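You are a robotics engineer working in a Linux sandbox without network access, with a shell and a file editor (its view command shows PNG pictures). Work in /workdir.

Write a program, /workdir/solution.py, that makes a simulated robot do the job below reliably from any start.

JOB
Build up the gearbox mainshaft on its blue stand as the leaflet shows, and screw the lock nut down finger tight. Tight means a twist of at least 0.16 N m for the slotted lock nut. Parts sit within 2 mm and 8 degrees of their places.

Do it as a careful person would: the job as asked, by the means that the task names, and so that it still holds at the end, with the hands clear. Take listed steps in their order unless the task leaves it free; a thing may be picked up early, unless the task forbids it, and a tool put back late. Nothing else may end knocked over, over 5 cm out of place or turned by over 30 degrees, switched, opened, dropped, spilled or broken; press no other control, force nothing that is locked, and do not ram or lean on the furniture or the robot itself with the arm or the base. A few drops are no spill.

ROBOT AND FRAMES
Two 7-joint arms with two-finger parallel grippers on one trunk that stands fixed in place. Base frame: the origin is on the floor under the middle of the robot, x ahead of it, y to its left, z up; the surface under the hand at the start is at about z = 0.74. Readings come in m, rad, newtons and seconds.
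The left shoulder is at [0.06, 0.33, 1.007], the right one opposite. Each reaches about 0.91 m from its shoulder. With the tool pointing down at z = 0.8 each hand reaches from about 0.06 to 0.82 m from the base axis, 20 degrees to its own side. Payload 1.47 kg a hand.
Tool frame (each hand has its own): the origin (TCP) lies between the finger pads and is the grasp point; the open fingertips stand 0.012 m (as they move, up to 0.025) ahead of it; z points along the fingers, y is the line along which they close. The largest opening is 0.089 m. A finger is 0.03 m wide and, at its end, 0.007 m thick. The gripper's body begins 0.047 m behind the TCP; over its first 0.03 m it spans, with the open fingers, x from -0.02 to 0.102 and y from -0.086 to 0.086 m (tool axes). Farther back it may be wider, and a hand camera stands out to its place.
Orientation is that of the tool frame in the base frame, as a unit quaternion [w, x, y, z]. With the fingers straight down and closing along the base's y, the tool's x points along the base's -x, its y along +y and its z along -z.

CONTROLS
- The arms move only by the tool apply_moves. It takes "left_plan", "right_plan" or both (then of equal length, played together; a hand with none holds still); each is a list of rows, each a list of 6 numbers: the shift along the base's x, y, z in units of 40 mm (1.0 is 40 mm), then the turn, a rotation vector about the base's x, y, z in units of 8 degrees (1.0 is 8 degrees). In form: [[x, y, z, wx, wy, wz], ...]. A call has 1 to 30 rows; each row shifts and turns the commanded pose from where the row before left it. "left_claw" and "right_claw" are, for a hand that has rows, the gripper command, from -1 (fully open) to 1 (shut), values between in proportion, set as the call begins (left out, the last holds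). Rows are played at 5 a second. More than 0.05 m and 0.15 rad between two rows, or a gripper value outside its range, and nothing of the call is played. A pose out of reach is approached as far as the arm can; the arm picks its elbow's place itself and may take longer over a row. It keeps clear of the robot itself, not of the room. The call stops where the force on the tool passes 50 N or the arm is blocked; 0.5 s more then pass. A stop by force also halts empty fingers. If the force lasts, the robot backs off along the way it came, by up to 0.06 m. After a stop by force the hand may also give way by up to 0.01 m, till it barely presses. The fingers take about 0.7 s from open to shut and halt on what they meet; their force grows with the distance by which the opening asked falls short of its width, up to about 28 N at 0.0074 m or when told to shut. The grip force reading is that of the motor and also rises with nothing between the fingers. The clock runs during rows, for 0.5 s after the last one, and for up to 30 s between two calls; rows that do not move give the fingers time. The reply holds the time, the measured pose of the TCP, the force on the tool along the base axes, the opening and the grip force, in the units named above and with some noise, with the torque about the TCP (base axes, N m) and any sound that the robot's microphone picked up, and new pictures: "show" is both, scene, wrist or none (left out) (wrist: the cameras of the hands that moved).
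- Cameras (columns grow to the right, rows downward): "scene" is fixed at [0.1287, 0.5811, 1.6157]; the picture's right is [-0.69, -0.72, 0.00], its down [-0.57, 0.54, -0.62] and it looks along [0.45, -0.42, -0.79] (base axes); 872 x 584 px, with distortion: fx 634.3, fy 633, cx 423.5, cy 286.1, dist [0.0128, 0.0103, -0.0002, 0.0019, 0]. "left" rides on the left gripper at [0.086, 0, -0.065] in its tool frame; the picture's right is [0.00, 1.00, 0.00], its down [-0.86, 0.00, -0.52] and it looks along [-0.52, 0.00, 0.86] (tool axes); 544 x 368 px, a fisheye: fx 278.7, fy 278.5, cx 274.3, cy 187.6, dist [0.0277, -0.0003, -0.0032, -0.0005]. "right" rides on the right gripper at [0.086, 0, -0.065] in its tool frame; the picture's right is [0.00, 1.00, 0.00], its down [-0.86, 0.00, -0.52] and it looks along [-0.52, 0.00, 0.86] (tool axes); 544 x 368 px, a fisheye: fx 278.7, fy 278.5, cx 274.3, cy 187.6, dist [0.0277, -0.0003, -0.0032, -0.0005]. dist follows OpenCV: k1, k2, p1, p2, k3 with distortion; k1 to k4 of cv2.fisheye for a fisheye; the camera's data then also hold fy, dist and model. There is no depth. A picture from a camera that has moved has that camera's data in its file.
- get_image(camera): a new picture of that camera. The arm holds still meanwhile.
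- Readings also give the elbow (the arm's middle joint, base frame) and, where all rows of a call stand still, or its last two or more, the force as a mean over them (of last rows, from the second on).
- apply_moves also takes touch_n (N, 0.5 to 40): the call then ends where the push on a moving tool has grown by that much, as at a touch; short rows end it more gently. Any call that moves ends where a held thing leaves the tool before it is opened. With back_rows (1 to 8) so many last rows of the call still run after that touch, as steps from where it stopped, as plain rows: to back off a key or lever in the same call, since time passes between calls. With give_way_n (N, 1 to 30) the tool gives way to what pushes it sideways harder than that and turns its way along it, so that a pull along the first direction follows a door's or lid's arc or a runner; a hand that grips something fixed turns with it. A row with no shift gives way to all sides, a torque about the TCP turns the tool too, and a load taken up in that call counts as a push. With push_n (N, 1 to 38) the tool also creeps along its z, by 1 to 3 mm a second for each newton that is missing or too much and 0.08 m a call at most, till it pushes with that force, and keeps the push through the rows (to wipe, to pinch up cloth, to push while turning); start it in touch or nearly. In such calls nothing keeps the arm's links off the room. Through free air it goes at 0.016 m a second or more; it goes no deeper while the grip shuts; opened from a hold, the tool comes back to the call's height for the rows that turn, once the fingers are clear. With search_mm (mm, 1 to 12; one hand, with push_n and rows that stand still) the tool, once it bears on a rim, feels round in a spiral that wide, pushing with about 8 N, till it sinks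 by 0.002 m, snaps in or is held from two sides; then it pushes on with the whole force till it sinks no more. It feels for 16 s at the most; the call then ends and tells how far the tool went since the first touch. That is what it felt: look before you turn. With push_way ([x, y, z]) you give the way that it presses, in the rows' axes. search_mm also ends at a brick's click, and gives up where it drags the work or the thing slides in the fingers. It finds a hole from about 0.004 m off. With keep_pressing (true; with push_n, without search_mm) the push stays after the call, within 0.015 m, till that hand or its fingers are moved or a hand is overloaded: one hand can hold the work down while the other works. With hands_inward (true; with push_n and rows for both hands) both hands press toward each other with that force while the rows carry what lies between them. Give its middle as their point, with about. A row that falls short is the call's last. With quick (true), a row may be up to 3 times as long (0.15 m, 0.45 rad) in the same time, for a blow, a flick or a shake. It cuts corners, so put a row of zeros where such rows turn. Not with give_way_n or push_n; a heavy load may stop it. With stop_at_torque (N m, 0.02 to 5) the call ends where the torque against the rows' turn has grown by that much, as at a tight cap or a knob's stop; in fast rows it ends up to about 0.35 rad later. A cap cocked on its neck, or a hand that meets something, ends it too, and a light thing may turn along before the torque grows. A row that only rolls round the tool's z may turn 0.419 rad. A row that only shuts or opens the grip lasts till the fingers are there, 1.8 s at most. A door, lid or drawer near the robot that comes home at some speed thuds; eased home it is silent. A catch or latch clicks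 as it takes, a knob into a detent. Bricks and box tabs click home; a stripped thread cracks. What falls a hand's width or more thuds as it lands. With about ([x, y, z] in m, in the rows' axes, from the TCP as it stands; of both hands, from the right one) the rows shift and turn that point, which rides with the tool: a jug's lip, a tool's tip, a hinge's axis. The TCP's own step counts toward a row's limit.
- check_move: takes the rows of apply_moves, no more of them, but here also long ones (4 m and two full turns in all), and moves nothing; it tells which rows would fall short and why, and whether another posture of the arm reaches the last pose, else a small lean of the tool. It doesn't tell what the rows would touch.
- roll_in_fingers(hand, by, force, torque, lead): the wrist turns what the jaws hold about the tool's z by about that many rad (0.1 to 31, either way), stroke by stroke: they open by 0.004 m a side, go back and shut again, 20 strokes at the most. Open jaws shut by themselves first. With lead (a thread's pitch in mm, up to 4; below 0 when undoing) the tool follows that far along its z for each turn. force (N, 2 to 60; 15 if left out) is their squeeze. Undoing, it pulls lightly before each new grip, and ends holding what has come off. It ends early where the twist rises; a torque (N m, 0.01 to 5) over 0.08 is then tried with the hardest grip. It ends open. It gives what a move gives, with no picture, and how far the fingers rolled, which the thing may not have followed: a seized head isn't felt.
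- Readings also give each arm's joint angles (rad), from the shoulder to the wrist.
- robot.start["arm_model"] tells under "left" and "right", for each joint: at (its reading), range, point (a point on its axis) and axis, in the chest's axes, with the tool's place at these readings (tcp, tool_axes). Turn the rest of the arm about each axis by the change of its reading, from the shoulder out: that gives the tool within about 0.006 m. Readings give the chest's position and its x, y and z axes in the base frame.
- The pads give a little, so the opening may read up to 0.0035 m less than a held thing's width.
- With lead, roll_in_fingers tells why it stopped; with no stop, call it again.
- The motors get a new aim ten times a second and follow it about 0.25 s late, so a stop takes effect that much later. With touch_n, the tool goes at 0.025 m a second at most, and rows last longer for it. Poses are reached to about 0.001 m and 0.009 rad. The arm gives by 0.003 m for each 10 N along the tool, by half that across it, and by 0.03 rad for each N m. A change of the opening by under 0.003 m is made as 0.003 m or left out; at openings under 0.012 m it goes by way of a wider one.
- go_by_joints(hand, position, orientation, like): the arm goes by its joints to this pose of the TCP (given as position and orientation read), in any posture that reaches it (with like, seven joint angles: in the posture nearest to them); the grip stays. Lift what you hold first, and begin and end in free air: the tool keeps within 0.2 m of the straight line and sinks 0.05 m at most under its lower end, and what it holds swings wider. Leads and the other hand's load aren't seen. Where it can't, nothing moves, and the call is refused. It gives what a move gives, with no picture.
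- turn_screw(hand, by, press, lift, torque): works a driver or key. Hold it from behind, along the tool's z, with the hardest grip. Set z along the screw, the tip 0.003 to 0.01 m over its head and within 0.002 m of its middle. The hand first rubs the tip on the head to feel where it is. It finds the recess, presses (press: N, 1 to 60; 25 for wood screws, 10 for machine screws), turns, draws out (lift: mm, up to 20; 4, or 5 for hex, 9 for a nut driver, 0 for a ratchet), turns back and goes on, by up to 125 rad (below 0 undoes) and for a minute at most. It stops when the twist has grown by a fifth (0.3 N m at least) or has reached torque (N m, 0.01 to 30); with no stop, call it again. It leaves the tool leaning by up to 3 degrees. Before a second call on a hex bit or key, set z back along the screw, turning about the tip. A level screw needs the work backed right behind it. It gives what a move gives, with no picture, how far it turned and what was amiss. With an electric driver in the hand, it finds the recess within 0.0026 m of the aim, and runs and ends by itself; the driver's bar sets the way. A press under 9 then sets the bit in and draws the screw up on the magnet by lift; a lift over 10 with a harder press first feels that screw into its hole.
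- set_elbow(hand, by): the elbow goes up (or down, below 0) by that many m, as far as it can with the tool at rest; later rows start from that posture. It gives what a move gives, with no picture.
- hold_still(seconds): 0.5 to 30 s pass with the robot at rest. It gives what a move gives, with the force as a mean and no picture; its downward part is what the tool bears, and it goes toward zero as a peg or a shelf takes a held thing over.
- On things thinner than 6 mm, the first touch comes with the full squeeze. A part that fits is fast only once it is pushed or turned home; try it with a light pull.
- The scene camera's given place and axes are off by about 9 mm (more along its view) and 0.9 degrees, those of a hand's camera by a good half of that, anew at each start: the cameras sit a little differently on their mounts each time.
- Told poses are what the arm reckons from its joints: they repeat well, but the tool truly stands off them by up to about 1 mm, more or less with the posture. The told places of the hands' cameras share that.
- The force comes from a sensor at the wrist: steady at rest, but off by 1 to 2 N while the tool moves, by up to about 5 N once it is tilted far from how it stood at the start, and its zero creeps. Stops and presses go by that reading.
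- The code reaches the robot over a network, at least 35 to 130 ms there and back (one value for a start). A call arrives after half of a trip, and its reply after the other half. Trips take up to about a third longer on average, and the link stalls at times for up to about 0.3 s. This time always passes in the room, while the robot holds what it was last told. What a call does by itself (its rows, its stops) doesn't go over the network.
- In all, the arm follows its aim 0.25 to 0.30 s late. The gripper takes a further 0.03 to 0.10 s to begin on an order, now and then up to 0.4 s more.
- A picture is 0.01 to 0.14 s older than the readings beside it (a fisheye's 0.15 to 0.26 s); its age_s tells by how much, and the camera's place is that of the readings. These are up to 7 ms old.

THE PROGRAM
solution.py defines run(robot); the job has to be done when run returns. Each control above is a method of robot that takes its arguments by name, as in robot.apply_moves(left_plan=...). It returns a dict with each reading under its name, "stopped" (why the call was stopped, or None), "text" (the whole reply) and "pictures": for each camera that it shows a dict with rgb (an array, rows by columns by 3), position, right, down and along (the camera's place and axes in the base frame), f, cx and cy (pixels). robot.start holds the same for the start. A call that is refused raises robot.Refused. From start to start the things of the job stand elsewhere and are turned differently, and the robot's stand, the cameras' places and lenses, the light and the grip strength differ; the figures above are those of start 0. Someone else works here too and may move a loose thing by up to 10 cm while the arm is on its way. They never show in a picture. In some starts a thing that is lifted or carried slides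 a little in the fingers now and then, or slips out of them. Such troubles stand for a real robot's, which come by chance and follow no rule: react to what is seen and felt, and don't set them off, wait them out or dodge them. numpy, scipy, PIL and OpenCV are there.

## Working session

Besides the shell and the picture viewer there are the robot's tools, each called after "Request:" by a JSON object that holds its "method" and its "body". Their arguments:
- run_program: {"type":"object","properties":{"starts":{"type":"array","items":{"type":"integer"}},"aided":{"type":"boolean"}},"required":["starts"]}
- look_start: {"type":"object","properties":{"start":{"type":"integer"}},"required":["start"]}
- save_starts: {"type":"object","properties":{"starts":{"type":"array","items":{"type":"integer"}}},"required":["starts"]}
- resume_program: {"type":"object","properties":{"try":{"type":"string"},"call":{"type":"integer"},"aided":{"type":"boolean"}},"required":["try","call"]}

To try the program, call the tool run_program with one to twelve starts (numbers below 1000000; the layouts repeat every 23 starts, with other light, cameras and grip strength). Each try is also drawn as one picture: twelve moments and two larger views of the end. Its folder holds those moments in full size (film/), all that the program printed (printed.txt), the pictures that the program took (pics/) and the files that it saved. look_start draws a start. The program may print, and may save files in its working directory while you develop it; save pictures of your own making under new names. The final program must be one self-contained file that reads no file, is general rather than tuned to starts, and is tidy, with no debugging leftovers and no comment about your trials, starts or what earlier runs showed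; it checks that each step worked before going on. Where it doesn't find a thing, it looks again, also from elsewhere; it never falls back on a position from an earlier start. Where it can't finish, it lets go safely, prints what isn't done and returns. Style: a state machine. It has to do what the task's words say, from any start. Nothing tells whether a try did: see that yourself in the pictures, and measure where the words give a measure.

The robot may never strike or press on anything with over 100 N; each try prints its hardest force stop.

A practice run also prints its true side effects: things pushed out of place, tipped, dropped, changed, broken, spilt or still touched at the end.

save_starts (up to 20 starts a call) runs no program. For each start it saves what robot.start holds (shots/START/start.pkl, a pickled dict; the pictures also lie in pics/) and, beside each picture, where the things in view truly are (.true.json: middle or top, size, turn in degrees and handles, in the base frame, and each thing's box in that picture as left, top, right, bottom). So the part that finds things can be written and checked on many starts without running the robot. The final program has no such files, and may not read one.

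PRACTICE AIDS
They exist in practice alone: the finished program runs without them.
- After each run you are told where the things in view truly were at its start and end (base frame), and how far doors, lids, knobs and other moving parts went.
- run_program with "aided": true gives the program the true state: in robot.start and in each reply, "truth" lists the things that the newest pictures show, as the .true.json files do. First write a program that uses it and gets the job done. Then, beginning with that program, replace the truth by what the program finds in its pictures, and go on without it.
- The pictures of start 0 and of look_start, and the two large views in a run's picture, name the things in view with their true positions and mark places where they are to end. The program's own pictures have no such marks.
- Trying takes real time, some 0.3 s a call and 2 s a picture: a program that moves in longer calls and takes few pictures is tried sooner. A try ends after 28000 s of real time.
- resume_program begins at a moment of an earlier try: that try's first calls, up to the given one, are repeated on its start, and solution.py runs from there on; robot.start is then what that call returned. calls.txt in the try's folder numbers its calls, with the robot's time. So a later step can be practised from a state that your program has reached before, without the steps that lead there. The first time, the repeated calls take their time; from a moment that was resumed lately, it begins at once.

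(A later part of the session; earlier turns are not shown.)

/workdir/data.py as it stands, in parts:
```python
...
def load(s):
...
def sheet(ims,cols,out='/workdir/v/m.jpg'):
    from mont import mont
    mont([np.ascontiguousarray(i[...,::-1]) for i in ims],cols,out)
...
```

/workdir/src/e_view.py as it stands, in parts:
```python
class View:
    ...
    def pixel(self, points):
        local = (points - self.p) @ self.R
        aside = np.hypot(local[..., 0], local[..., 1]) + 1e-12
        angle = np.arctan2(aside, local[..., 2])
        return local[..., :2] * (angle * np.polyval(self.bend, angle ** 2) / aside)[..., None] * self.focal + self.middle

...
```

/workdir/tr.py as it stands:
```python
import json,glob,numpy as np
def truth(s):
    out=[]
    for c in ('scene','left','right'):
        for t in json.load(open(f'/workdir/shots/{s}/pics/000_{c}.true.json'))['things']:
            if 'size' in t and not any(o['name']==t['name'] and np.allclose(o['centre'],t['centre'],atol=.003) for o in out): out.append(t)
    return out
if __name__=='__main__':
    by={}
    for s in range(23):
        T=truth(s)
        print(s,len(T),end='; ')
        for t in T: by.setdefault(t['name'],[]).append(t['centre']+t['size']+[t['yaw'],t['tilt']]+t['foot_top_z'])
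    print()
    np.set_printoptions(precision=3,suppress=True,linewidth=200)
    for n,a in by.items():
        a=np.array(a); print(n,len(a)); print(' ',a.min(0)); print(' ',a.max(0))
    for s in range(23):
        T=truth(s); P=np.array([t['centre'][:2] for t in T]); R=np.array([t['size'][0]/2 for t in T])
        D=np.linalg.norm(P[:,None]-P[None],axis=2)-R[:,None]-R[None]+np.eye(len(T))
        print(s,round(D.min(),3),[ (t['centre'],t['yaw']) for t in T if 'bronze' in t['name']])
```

View /workdir/v/m2.jpg

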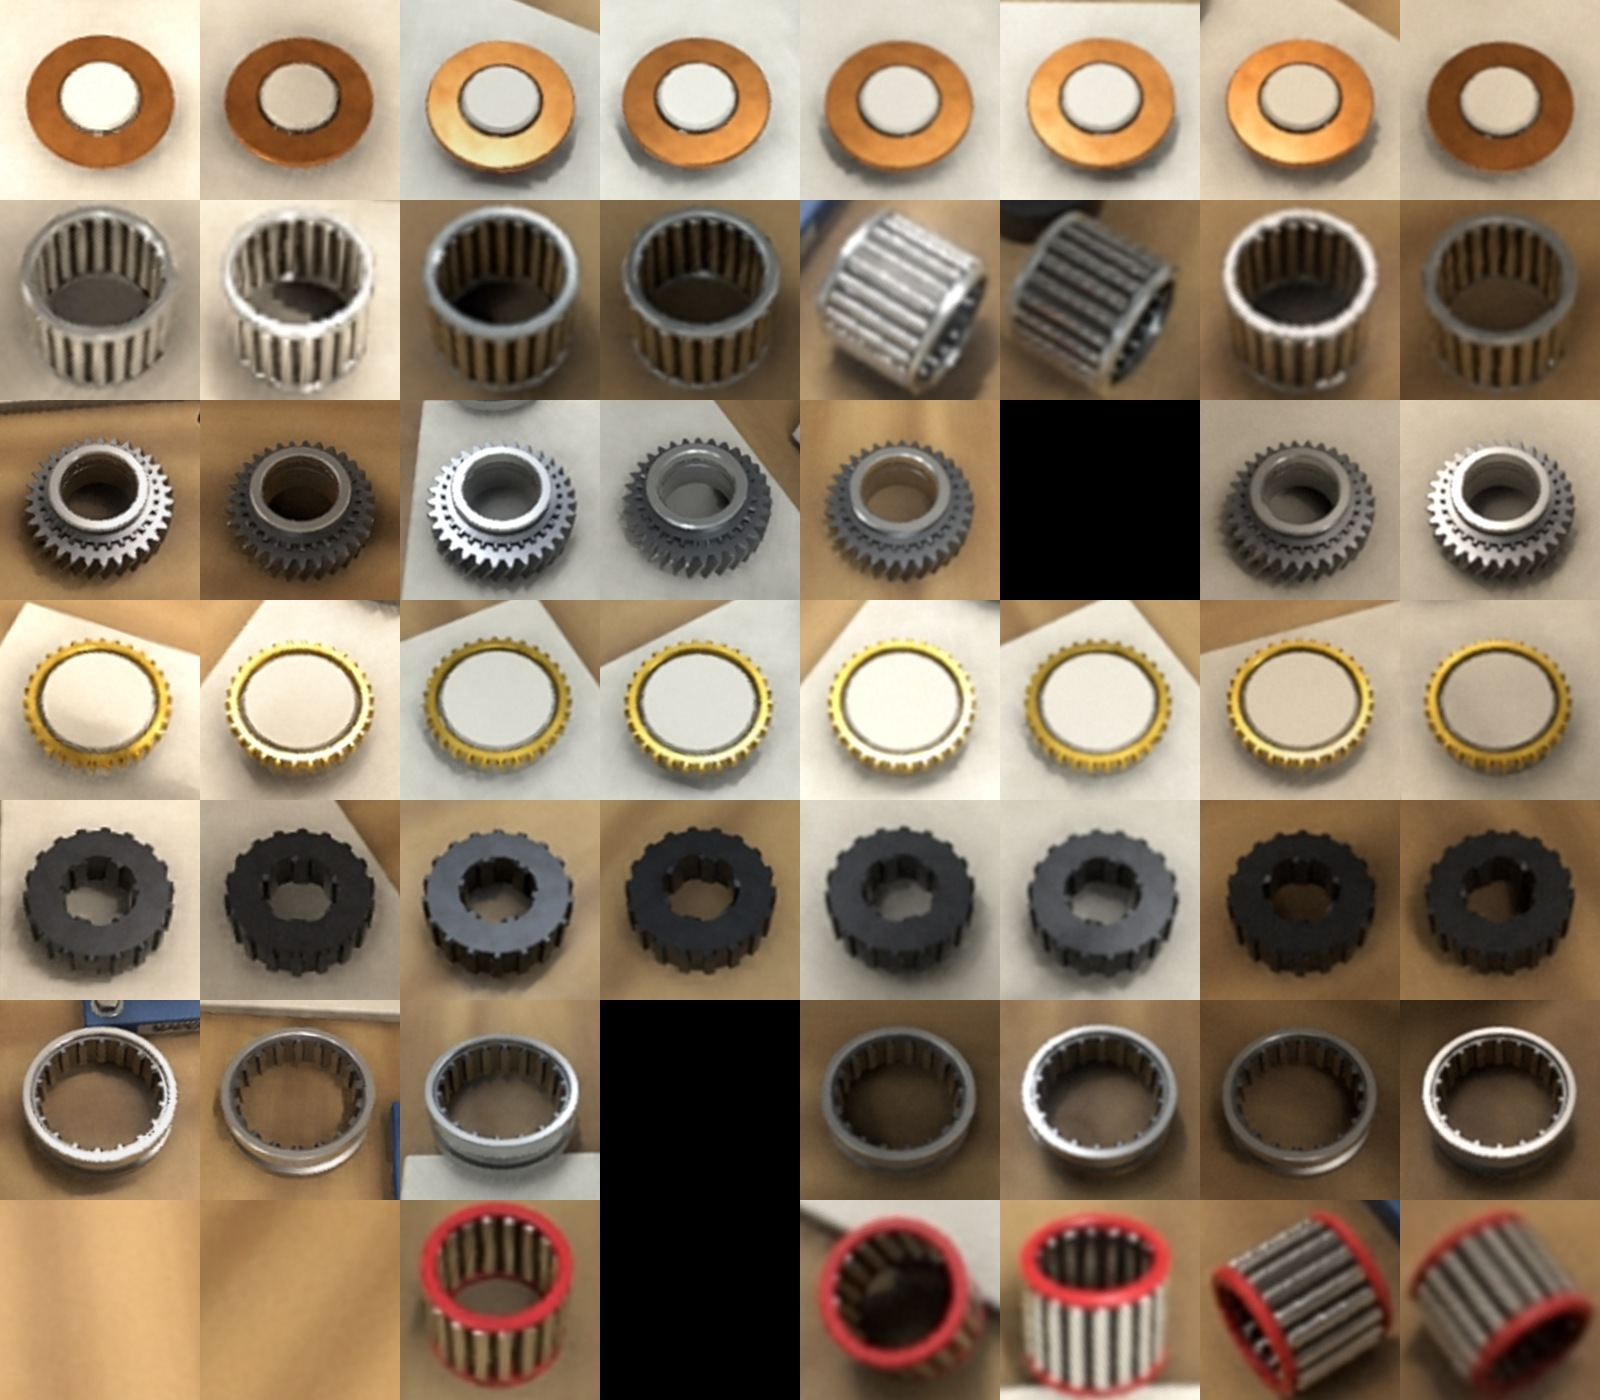

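View /workdir/v/m.jpg

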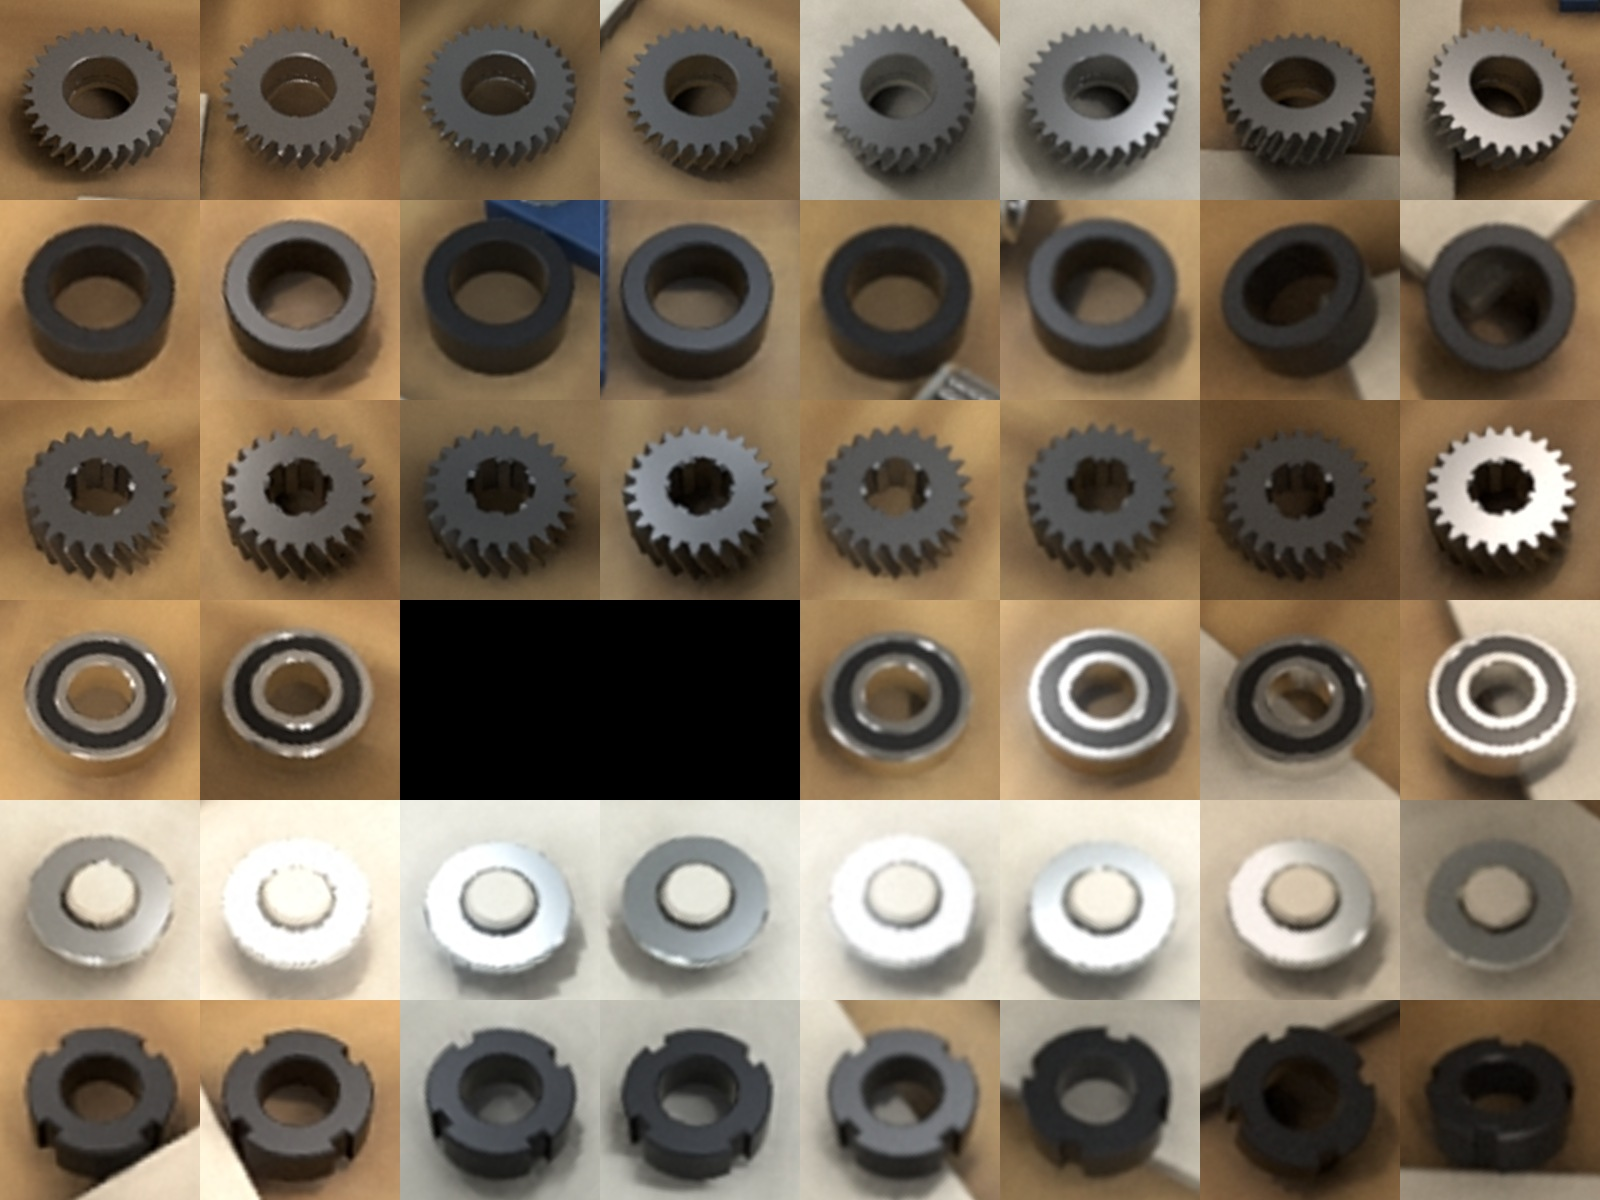

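```bash
cd /workdir; cat > t4.py <<'E'
from data import *
res=.002; xs=np.arange(.24,1.02,res); ys=np.arange(-.42,.86,res)
ims=[]
for s in map(int,sys.argv[1:]):
    d=load(s); X,Y=np.meshgrid(xs[::-1],ys[::-1],indexing='ij'); P=np.stack([X,Y,X*0+.748],-1)
    F=[];W=[]
    for v in d['survey']:
        uv=v.pixel(P).astype(np.float32); f=np.log(cv2.remap(v.rgb,uv[...,0],uv[...,1],1)+12.); w=cv2.remap(v.free,uv[...,0],uv[...,1],1)*(np.linalg.norm(P-v.p,axis=-1)<.55)
        c=f[...,0]-f[...,2]; wood=(w>.9)&(c>.45); m=np.median(f[wood],0)
        F.append(np.where(w[...,None]>.9,f-m,np.nan))
        if v is d['survey'][0] or v is d['survey'][8]: print(s,np.exp(m)-12,end=' ')
    print()
    M=np.nan_to_num(np.nanmedian(F,0)); c=M[...,2]-M[...,0]
    ims.append(np.clip(np.exp(M)*[150,115,75]-12,0,255).astype(np.uint8))
    ims.append(cv2.applyColorMap(np.clip((c+.3)*200,0,255).astype(np.uint8),cv2.COLORMAP_TURBO)[...,::-1])
sheet(ims,2)
E
python3 t4.py 0 11 13 2>/dev/null
```

```text
0 [222. 172. 114.] 0 [149. 114.  72.] 
11 [186. 151. 104.] 11 [136. 107.  72.] 
13 [161. 121.  77.] 13 [139. 104.  66.] 
```

View /workdir/v/m.jpg

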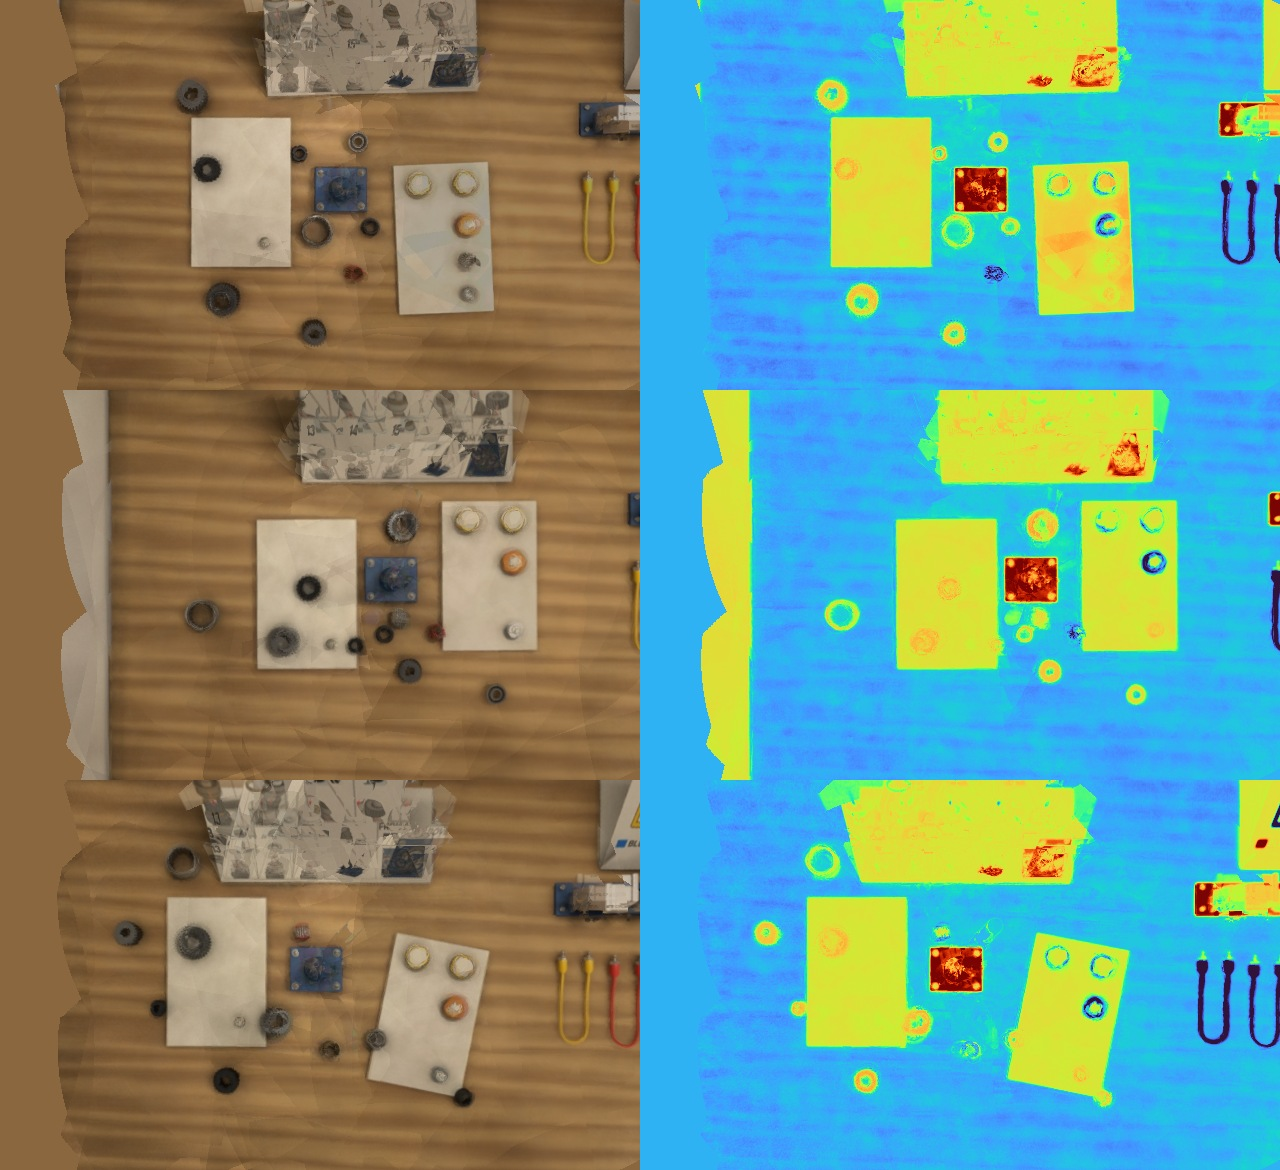

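```bash
cd /workdir; ls; cat build.py; cat src/a_basics.py src/b_arm.py src/c_room.py
```

```text
__pycache__
build.py
built.py
cache
cal0.py
cam.py
col1.py
core0.py
data.py
exp0.py
exp1.py
kin0.py
lay.py
lib0.py
mont.py
pics
runs
shots
solution.py
src
start0
t1.py
t2.py
t3.py
t4.py
tr.py
v
import glob,sys
parts=[open(f).read().strip('\n') for f in sorted(glob.glob('/workdir/src/*.py'))]
open('/workdir/built.py','w').write('\n\n\n'.join(parts)+'\n')
"""Builds up the gearbox mainshaft on its stand and screws the lock nut down finger tight.

The hand cameras calibrate themselves on a survey of the bench. Every part is a body of revolution
that is fitted to the pictures. The left hand takes each part with leaning fingers, so that the shaft
can pass the palm, threads it on and feels its height. Lengths are in m, angles in rad.
"""
from dataclasses import dataclass, field

import cv2
import numpy as np
from scipy import ndimage
from scipy.optimize import least_squares, linear_sum_assignment
from scipy.spatial.transform import Rotation

MM = 0.001
DEG = np.pi / 180
UP = np.array([0.0, 0.0, 1.0])
BENCH = 0.740
WIDEST = 0.0888
LENS = np.array([0.086, 0.0, -0.065])
LENS_AXES = np.array([[0.0, -0.8563, -0.5166], [1.0, 0.0, 0.0], [0.0, -0.5166, 0.8563]])


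class Trouble(Exception):
    """A step did not come out as meant."""


def rot(vector):
    return Rotation.from_rotvec(vector).as_matrix()


def rotvec(matrix):
    return Rotation.from_matrix(matrix).as_rotvec()


def unit(v):
    return v / (np.linalg.norm(v, axis=-1, keepdims=True) + 1e-12)


def angle_between(a, b):
    return np.arccos(np.clip((unit(a) * unit(b)).sum(-1), -1, 1))


def level(heading):
    return np.array([np.cos(heading), np.sin(heading), 0.0])


def tilt_to(axis):
    """The shortest rotation that takes the vertical to this axis."""
    hinge = np.cross(UP, axis)
    hinge = unit(hinge) if np.linalg.norm(hinge) > 1e-9 else level(0)
    return rot(hinge * angle_between(UP, axis))


def aim(heading, lean):
    """Tool axes with the camera on the side of `heading` and the fingers leaning that way."""
    return rot(UP * heading) @ rot([0, -lean, 0]) @ np.diag([1.0, -1.0, -1.0])


def fingertip(width):
    """How far the fingertips stand ahead of the TCP at this opening."""
    wide_open = 0.6448
    now = wide_open - (WIDEST - width) / 0.11
    return 0.012 + 0.055 * (np.sqrt(1 - now ** 2) - np.sqrt(1 - wide_open ** 2))
class Arm:
    """Kinematics of one arm, for many postures at once."""

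    def __init__(self, start, side):
        model = start["arm_model"][side]
        chest, origin = np.array(start["chest axes"]).T, np.array(start["chest position"])
        self.at, self.limits = np.array(model["at"]), np.array(model["range"])
        self.points = np.array(model["point"]) @ chest.T + origin
        self.axes = unit(np.array(model["axis"]) @ chest.T)
        self.cross = np.array([np.cross(np.eye(3), axis) for axis in self.axes])
        self.tcp = chest @ model["tcp"] + origin
        self.tool = rot(rotvec(chest @ np.array(model["tool_axes"]).T))
        self.low, self.high = self.limits[:, 0] + 0.6, self.limits[:, 1] - 0.6
        self.low[3], self.high[3], self.low[5] = 0.8, 2.7, 0.65

    def forward(self, q):
        """Tool position, tool axes, and a point and the axis of each joint."""
        R, shift = np.tile(np.eye(3), (len(q), 1, 1)), np.zeros((len(q), 3))
        points, axes = [], []
        for point, axis, cross, turn in zip(self.points, self.axes, self.cross, (q - self.at).T[..., None, None]):
            points.append(R @ point + shift)
            axes.append(R @ axis)
            R = R @ (np.eye(3) + np.sin(turn) * cross + (1 - np.cos(turn)) * (cross @ cross))
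            shift = points[-1] - R @ point
        return R @ self.tcp + shift, R @ self.tool, np.stack(points, 1), np.stack(axes, 1)

    def strain(self, q):
        """Grows near joint limits, a straight elbow or a straight wrist."""
        return 4 * ((q - np.clip(q, self.low, self.high)) ** 2).sum(-1) + 0.25 * q[..., 2] ** 2

    def solve(self, p, R, q, steps=26):
        """Least strained postures for these poses, starting from q; also which of them are valid."""
        for step in range(steps):
            tcp, tool, points, axes = self.forward(q)
            error = np.hstack([p - tcp, 0.3 * rotvec(R @ tool.transpose(0, 2, 1))])
            jacobian = np.concatenate([np.cross(axes, tcp[:, None] - points), 0.3 * axes], 2)
            ease = 4 * (np.clip(q, self.low, self.high) - q)
            damping = 4.0 * (ease != 0) + 0.3
            damping[:, 2] += 0.25
            ease[:, 2] -= 0.25 * q[:, 2]
            weight = 10 ** min(2 + 0.4 * step, 5.5)
            normal = weight * jacobian @ jacobian.transpose(0, 2, 1) + damping[..., None] * np.eye(7)
            pull = weight * jacobian @ error[..., None] + ease[..., None] * (step < steps - 4)
            change = np.linalg.solve(normal, pull)[..., 0]
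            q = q + change * np.minimum(1, 0.4 / (abs(change).max(1, keepdims=True) + 1e-9))
        inside = ((q > self.limits[:, 0] + 0.1) & (q < self.limits[:, 1] - 0.1)).all(1)
        return q, inside & (np.linalg.norm(error, axis=1) < 0.5 * MM) & (q[:, 3] > 0.55) & (q[:, 5] > 0.25)

    def postures(self, p, R):
        """The best posture for each pose and its strain, which is infinite where there is none."""
        p, R = np.atleast_2d(p), R.reshape(-1, 3, 3)
        wrist = p - 0.25 * R[:, :, 2] - self.points[0]
        bearing = np.arctan2(wrist[:, 1], wrist[:, 0])
        heading = np.arctan2(R[:, 1, 0] + R[:, 0, 1], R[:, 0, 0] - R[:, 1, 1])
        turn = (heading - bearing + np.pi) % (2 * np.pi) - np.pi
        seeds = np.tile([0, 0.3, 0, 1.8, 0, 0.8, 0], (3, len(p), 1))
        seeds[..., 0] = bearing * self.axes[0, 2]
        seeds[..., 4] = np.array([-1.3, 0, 1.3])[:, None]
        seeds[..., 6] = -turn * self.axes[0, 2] - 0.8 * seeds[..., 4]
        q, valid = self.solve(np.tile(p, (3, 1)), np.tile(R, (3, 1, 1)), seeds.reshape(-1, 7))
        strain = np.where(valid, self.strain(q), np.inf).reshape(3, -1)
        return q.reshape(3, -1, 7)[strain.argmin(0), np.arange(len(p))], strain.min(0)

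    def links(self, q):
        """Balls (x, y, z, radius) that cover the forearm and the wrist."""
        tcp, tool, points, _ = self.forward(q)
        elbow, wrist = points[:, 3], points[:, 5]
        middles = [elbow + share * (wrist - elbow) for share in (0, 0.25, 0.5, 0.75, 1)]
        middles += [tcp - back * tool[:, :, 2] for back in (0.17, 0.21, 0.25)]
        radii = np.broadcast_to(np.array([0.075] * 5 + [0.05] * 3)[:, None], (len(q), 8, 1))
        return np.concatenate([np.stack(middles, 1), radii], 2)
def box_points(xs, ys, zs, spacing):
    ticks = [np.linspace(a, b, int(np.ceil((b - a) / spacing)) + 1) for a, b in (xs, ys, zs)]
    return np.stack(np.meshgrid(*ticks), -1).reshape(-1, 3)


GRIPPER_BODY = np.vstack([
    box_points((-0.020, 0.028), (-0.030, 0.030), (-0.047, -0.047), 0.012),
    box_points((-0.022, 0.030), (-0.045, 0.045), (-0.095, -0.070), 0.026),
    box_points((-0.037, 0.037), (-0.040, 0.040), (-0.150, -0.120), 0.030),
    box_points((-0.053, -0.030), (-0.016, 0.016), (-0.110, -0.075), 0.018),
    box_points((0.070, 0.102), (-0.014, 0.014), (-0.090, -0.058), 0.016),
    np.linspace([0.035, 0, -0.120], [0.075, 0, -0.085], 4)])


def finger_points(width):
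    """Points, in tool axes, that outline each of the two fingers at this opening."""
    finger = np.array([(x, width / 2 + share * min(0.007 + 0.46 * back, 0.036), fingertip(width) - back)
                       for back in (0, 0.005, 0.011, 0.019, 0.028, 0.038, 0.050, 0.064)
                       for x in (-0.015, -0.005, 0.005, 0.015) for share in (0, 1)])
    return finger, finger * [1, -1, 1]


def gripper_points(width):
    return np.vstack([*finger_points(width), GRIPPER_BODY])


def prism(middle, top, radius=0.0, half=(0.0, 0.0), yaw=0.0):
    """An obstacle: a rounded rectangle that stands on the bench and reaches up to `top`."""
    return [middle[0], middle[1], np.cos(yaw), np.sin(yaw), half[0], half[1], radius, top]


def clearance(points, prisms, within=0.06):
    """Distance of each point from the nearest obstacle; below zero inside one, `within` at most."""
    gap = np.full(points.shape[:-1], within)
    for x, y, c, s, a, b, radius, top in prisms:
        dx, dy, dz = points[..., 0] - x, points[..., 1] - y, points[..., 2] - top
        near = (dz < within) & (dx * dx + dy * dy < (np.hypot(a, b) + radius + within) ** 2)
        dx, dy, dz = dx[near], dy[near], dz[near]
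        u, v = abs(c * dx + s * dy) - a, abs(c * dy - s * dx) - b
        side = np.hypot(np.maximum(u, 0), np.maximum(v, 0)) + np.minimum(np.maximum(u, v), 0) - radius
        distance = np.hypot(np.maximum(side, 0), np.maximum(dz, 0)) + np.minimum(np.maximum(side, dz), 0)
        gap[near] = np.minimum(gap[near], distance)
    return gap


def placed(points, p, R):
    """Tool points in the base frame, for each of the poses."""
    return points @ np.swapaxes(R, -1, -2) + p[..., None, :]


TRUNK = prism((0, 0), 1.4, radius=0.17)
```

```bash
cd /workdir; cat src/d_hand.py src/e_view.py; cat data.py
```

```text
class Hand:
    """One arm with its gripper and camera."""

    def __init__(self, robot, side):
        self.robot, self.side = robot, side
        self.arm = Arm(robot.start, side)
        self.mount = np.zeros(6)
        self.load = np.zeros((0, 3))
        self.read(robot.start)

    def read(self, reply):
        def reading(name):
            return np.array(reply[f"{self.side}_{name}"], float)

        self.p, self.q, self.width = reading("position"), reading("joint angles"), float(reading("width"))
        self.R = Rotation.from_quat(np.roll(reading("orientation"), -1)).as_matrix()
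        self.force, self.torque = reading("contact_force"), reading("torque")
        self.stopped = reply["stopped"]
        self.fell_short = any("out of reach" in key for key in reply)

    def call(self, control, **arguments):
        try:
            self.read(getattr(self.robot, control)(**arguments))
        except self.robot.Refused as refusal:
            raise Trouble(f"{control} was refused: {refusal}") from None

    def play(self, rows, **options):
        self.call("apply_moves", **{f"{self.side}_plan": np.array(rows).tolist()}, **options)

    def look(self):
        return View(self.robot.get_image(camera=self.side)["pictures"][self.side], self.mount, self.width)

    def grip(self, width):
        self.play([[0.0] * 6], **{f"{self.side}_claw": float(np.clip(1 - 2 * width / WIDEST, -1, 1))})

    def slide(self, p, R=None, step=0.03, touch=None):
        """Moves straight to a pose. Tells whether it got there; `touch` (N) ends the move at a contact."""
        shift, turn = p - self.p, np.zeros(3) if R is None else rotvec(R @ self.R.T)
        count = int(min(29, max(np.linalg.norm(shift) / step, np.linalg.norm(turn) / (4 * DEG)))) + 1
        row = [*(shift / count / 0.04), *(turn / count / (8 * DEG))]
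        self.play([row] * count, **({"touch_n": touch} if touch else {}))
        return not (self.stopped or self.fell_short)

    def settle(self, p, R):
        """Takes out what is left of the error at a pose in free air."""
        for _ in range(4):
            if np.linalg.norm(p - self.p) < 0.5 * MM and np.linalg.norm(rotvec(R @ self.R.T)) < 0.4 * DEG:
                break
            if not self.slide(p, R):
                raise Trouble("the hand cannot hold its pose")

    def gaps(self, q, obstacles):
        """The least distance of arm, gripper and load from the obstacles, for each posture."""
        p, R = self.arm.forward(q)[:2]
        points = placed(np.vstack([gripper_points(self.width), self.load]), p, R)
        balls = self.arm.links(q)
        return np.min([clearance(points, obstacles + [TRUNK]).min(1), points[..., 2].min(1) - BENCH,
                       (clearance(balls[..., :3], obstacles, 0.14) - balls[..., 3]).min(1)], 0)

    def raised(self, q):
        """The posture itself and postures higher up, each with its cost."""
        p, R = self.arm.forward(q[None])[:2]
        inward = -unit((p[0] - self.arm.points[0]) * [1, 1, 0])
        shifts = np.array([rise * (UP + pull * inward) for pull in (0, 0.7) for rise in (0.03, 0.06, 0.1, 0.15, 0.22)])
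        higher, valid = self.arm.solve(p + shifts, np.repeat(R, len(shifts), 0), np.tile(q, (len(shifts), 1)))
        return [(0.0, q)] + list(zip(np.linalg.norm(shifts[valid], axis=1), higher[valid]))

    def route(self, goal, obstacles):
        """Postures that lead to the goal clear of the obstacles, as low as may be."""
        margin = min(0.02, 0.8 * self.gaps(np.array([self.q, goal]), obstacles).min() - MM)

        def clear(a, b):
            count = 3 + int(abs(a - b).max() / 0.06)
            return self.gaps(np.linspace(a, b, count), obstacles).min() >= margin

        if clear(self.q, goal):
            return [goal]
        ups = [(cost, q) for cost, q in self.raised(self.q) if clear(self.q, q)]
        downs = [(cost, q) for cost, q in self.raised(goal) if clear(q, goal)]
        pairs = sorted(((a + b, up, down) for a, up in ups for b, down in downs), key=lambda pair: pair[0])
        for _, up, down in pairs:
            if clear(up, down):
                return [up, down, goal]
        middle = self.arm.postures(self.arm.points[0] * [1, 0.5, 0] + [0.42, 0, 1.08], aim(0, 0))[0][0]
        up = next((q for _, q in ups if clear(q, middle)), None)
        down = next((q for _, q in downs if clear(middle, q)), None)
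        if up is None or down is None:
            raise Trouble("there is no free way for the arm")
        return [up, middle, down, goal]

    def travel(self, p, R, obstacles):
        """Goes to a pose through free air; with a part in the fingers, in short and gentle stages."""
        goal, strain = self.arm.postures(p, R)
        if not np.isfinite(strain[0]):
            raise Trouble("a pose is out of reach")
        for corner in self.route(goal[0], obstacles):
            if abs(corner - self.q).max() < 0.01:
                continue
            way = self.arm.forward(np.linspace(self.q, corner, 9))[0]
            length = np.linalg.norm(np.diff(way, axis=0), axis=1).sum() + 0.12 * abs(corner - self.q).max()
            stages = np.linspace(self.q, corner, 2 + int(length / (0.16 if len(self.load) else 0.7)))[1:]
            for q, place, axes in zip(stages, *self.arm.forward(stages)[:2]):
                self.call("go_by_joints", hand=self.side, position=place.tolist(), like=q.tolist(),
                          orientation=np.roll(Rotation.from_matrix(axes).as_quat(), 1).tolist())
                if self.stopped:
                    raise Trouble(f"stopped on the way: {self.stopped}")

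    def view_from(self, target, ways, distance, obstacles):
        """Takes a picture of the target from the handiest of these directions, which it also returns."""
        axes = np.array([aim(heading, lean) for heading in np.arange(0, 360, 20) * DEG
                         for lean in np.arange(-10, 61, 10) * DEG])
        sight = -np.einsum("wi,rij->wrj", ways, axes)
        pitch = np.arctan2(-sight[..., 0], sight[..., 2])
        way, turn = np.nonzero((abs(pitch - 19 * DEG) < 8 * DEG) & (abs(sight[..., 1]) < 0.55))
        p = target + distance * ways[way] - axes[turn] @ LENS
        q, strain = self.arm.postures(p, axes[turn])
        cost = strain + abs(q - self.q).max(1)
        for best in np.argsort(cost)[:np.isfinite(cost).sum()]:
            if self.gaps(q[best][None], obstacles)[0] > 0.025:
                self.travel(p[best], axes[turn[best]], obstacles)
                self.call("hold_still", seconds=0.5)
                return self.look(), ways[way[best]]
        return None, None
class View:
    """One picture of a hand camera. `mount` corrects the told place (3) and axes (3) of the camera."""

    def __init__(self, picture, mount, width):
        self.rgb = np.ascontiguousarray(picture["rgb"])
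        self.told_p = np.array(picture["position"], float)
        self.told_R = rot(rotvec(np.array([picture["right"], picture["down"], picture["along"]]).T))
        self.focal = np.array([picture["f"], picture["fy"]])
        self.middle = np.array([picture["cx"], picture["cy"]])
        self.bend = np.array([*picture["dist"][3::-1], 1.0])
        self.width = width
        self.remount(mount)

    def remount(self, mount):
        self.p, self.R = self.told_p + self.told_R @ mount[:3], self.told_R @ rot(mount[3:])
        rows, columns = np.indices(self.rgb.shape[:2])
        free = (np.hypot(columns - self.middle[0], rows - self.middle[1]) < 1.06 * self.focal[0]).astype(np.uint8)
        for finger in finger_points(self.width):
            outline = self.pixel((finger - LENS) @ LENS_AXES @ self.told_R.T + self.told_p)
            cv2.fillConvexPoly(free, cv2.convexHull(outline.astype(np.int32)), 0)
        self.free = cv2.erode(free, np.ones((7, 7), np.uint8), borderValue=0).astype(np.float32)

    def pixel(self, points):
        local = (points - self.p) @ self.R
        aside = np.hypot(local[..., 0], local[..., 1]) + 1e-12
        angle = np.arctan2(aside, local[..., 2])
        return local[..., :2] * (angle * np.polyval(self.bend, angle ** 2) / aside)[..., None] * self.focal + self.middle

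    def ray(self, pixels):
        """Directions, in camera axes, in which these pixels look."""
        flat = (pixels - self.middle) / self.focal
        angle = bent = np.linalg.norm(flat, axis=-1, keepdims=True)
        for _ in range(8):
            angle = bent / np.polyval(self.bend, angle ** 2)
        return np.concatenate([unit(flat) * np.sin(angle), np.cos(angle)], -1)

    def keypoints(self):
        grey = cv2.resize(cv2.cvtColor(self.rgb, cv2.COLOR_RGB2GRAY), None, fx=2, fy=2, interpolation=cv2.INTER_CUBIC)
        mask = cv2.resize(self.free.astype(np.uint8), None, fx=2, fy=2)
        finder = cv2.SIFT_create(2000, contrastThreshold=0.01, enable_precise_upscale=True)
        points, looks = finder.detectAndCompute(grey, mask)
        pixels = np.array([point.pt for point in points]) / 2 - 0.25
        return self.ray(pixels), np.sqrt(looks / looks.sum(1, keepdims=True))


def calibrate(views, known=()):
    """The mount that makes rays to the same keypoint meet, and the places of those keypoints.

    `known` are further views whose cameras are calibrated already."""
    every = [*views, *known]
    features = [view.keypoints() for view in every]
    matches = []
    for i in range(len(views)):
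        for j in range(i + 1, len(every)):
            likeness = features[i][1] @ features[j][1].T
            rows, best = np.arange(len(likeness)), likeness.argmax(1)
            second, first = np.sqrt(np.maximum(1 - np.partition(likeness, -2, 1)[:, -2:], 0)).T
            good = (first < 0.8 * second) & (likeness.argmax(0)[best] == rows)
            matches += [(i, j, *features[i][0][k], *features[j][0][best[k]]) for k in rows[good]]
    matches = np.array(matches)
    one, other = matches[:, :2].astype(int).T

    def meet(mount):
        R = np.array([view.told_R @ rot(mount[3:]) for view in views] + [view.R for view in known])
        p = np.array([view.told_p + view.told_R @ mount[:3] for view in views] + [view.p for view in known])
        a, b = np.einsum("nij,nj->ni", R[one], matches[:, 2:5]), np.einsum("nij,nj->ni", R[other], matches[:, 5:])
        base, normal = p[other] - p[one], np.cross(a, b)
        sine = np.linalg.norm(normal, axis=1)
        s, t = ((np.cross(base, ray) * normal).sum(1) / sine ** 2 for ray in (b, a))
        miss = (base * normal).sum(1) / sine / np.hypot(s, t) * views[0].focal[0]
        return miss, p[one] + a * s[:, None], (np.minimum(s, t) > 0.1) & (sine > 0.1)

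    mount = np.zeros(6)
    for gate, scale in ((25, 4), (6, 1), (2, 0.4), (1.2, 0.3)):
        miss, places, ahead = meet(mount)
        use = ahead & (abs(miss) < gate) & (abs(places[:, 2] - BENCH - 0.14) < 0.18) & (places[:, 0] < 1.1)
        if use.sum() < 60:
            raise Trouble("too few keypoints to calibrate the camera")
        mount = least_squares(lambda x: meet(x)[0][use], mount, loss="cauchy", f_scale=scale,
                              x_scale=[MM] * 3 + [0.003] * 3).x
    return mount, meet(mount)[1][use]
from built import *
import glob,json,pickle,os,sys,time
from tr import truth
np.set_printoptions(precision=3,suppress=True,linewidth=170)
def pic(f):
    d=json.load(open(f[:-4]+'.json')); d['rgb']=cv2.imread(f)[...,::-1].copy(); return d
def rundir(s): return sorted(glob.glob(f'/workdir/runs/01[89]_start{s}')+glob.glob(f'/workdir/runs/020_start{s}'))[-1]
NAMES=['washer','needle','gear','ring','hub','sleeve','spacer','bearing','nut']
def load(s):
    d=rundir(s); fs=sorted(glob.glob(d+'/pics/*left.png'))[1:]; log=json.load(open(d+'/log.json')); del fs[13]; assert len(fs)==len(log)
    cf=f'/workdir/cache/cal{s}.pkl'
    if not os.path.exists(cf):
        vs=[View(pic(f),np.zeros(6),WIDEST) for f,l in zip(fs,log) if l['tag']=='survey']
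        t=time.process_time(); m,P=calibrate(vs); pickle.dump((m,P),open(cf,'wb'))
        m2,_=calibrate(vs[::2]); m3,_=calibrate(vs[1::2])
        print(s,len(P),round(time.process_time()-t,1),(m[:3]*1e3).round(1),(m[3:]/DEG).round(2),((m2-m3)[:3]*1e3).round(1),((m2-m3)[3:]/DEG).round(2))
    m,P=pickle.load(open(cf,'rb'))
    vs=[View(pic(f),m,WIDEST) for f in fs]
    for v,l,f in zip(vs,log,fs): v.tag=l['tag']; v.truth=l['truth']; v.file=f
    survey=[v for v in vs if v.tag=='survey']; T={}
    for v in survey:
        for t in v.truth:
            if 'size' in t: T[t['name']+str(np.round(t['centre'],2))]=t
    parts=[t for t in T.values() if any(n in t['name'] for n in NAMES)]
    for t in parts: t['views']=[v for v in vs if v.tag==t['name']+str(t['centre'])]
    return dict(survey=survey,parts=parts,others=[t for t in T.values() if 'views' not in t],P=P,mount=m)
STARTS=[s for s in range(23) if s!=20]
def sheet(ims,cols,out='/workdir/v/m.jpg'):
    from mont import mont
    mont([np.ascontiguousarray(i[...,::-1]) for i in ims],cols,out)
def crop(v,c,size=.09,n=180,img=None):
    c=np.array(c); d=unit(c-v.p); r=unit(np.cross(d,UP)); dn=np.cross(d,r); t=(np.arange(n)+.5)/n*size-size/2
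    uv=v.pixel(c+t[None,:,None]*r+t[:,None,None]*dn).astype(np.float32)
    im=cv2.remap(v.rgb if img is None else img,uv[...,0],uv[...,1],cv2.INTER_CUBIC)
    def to(P):
        q=np.array(P)-v.p; q=q*(np.linalg.norm(c-v.p)/(q@d))[...,None]; return np.stack([q@r,q@dn],-1)/size*n+n/2-.5
    return im,to
if __name__=='__main__':
    for s in STARTS[int(sys.argv[1])::2]: load(s)
```

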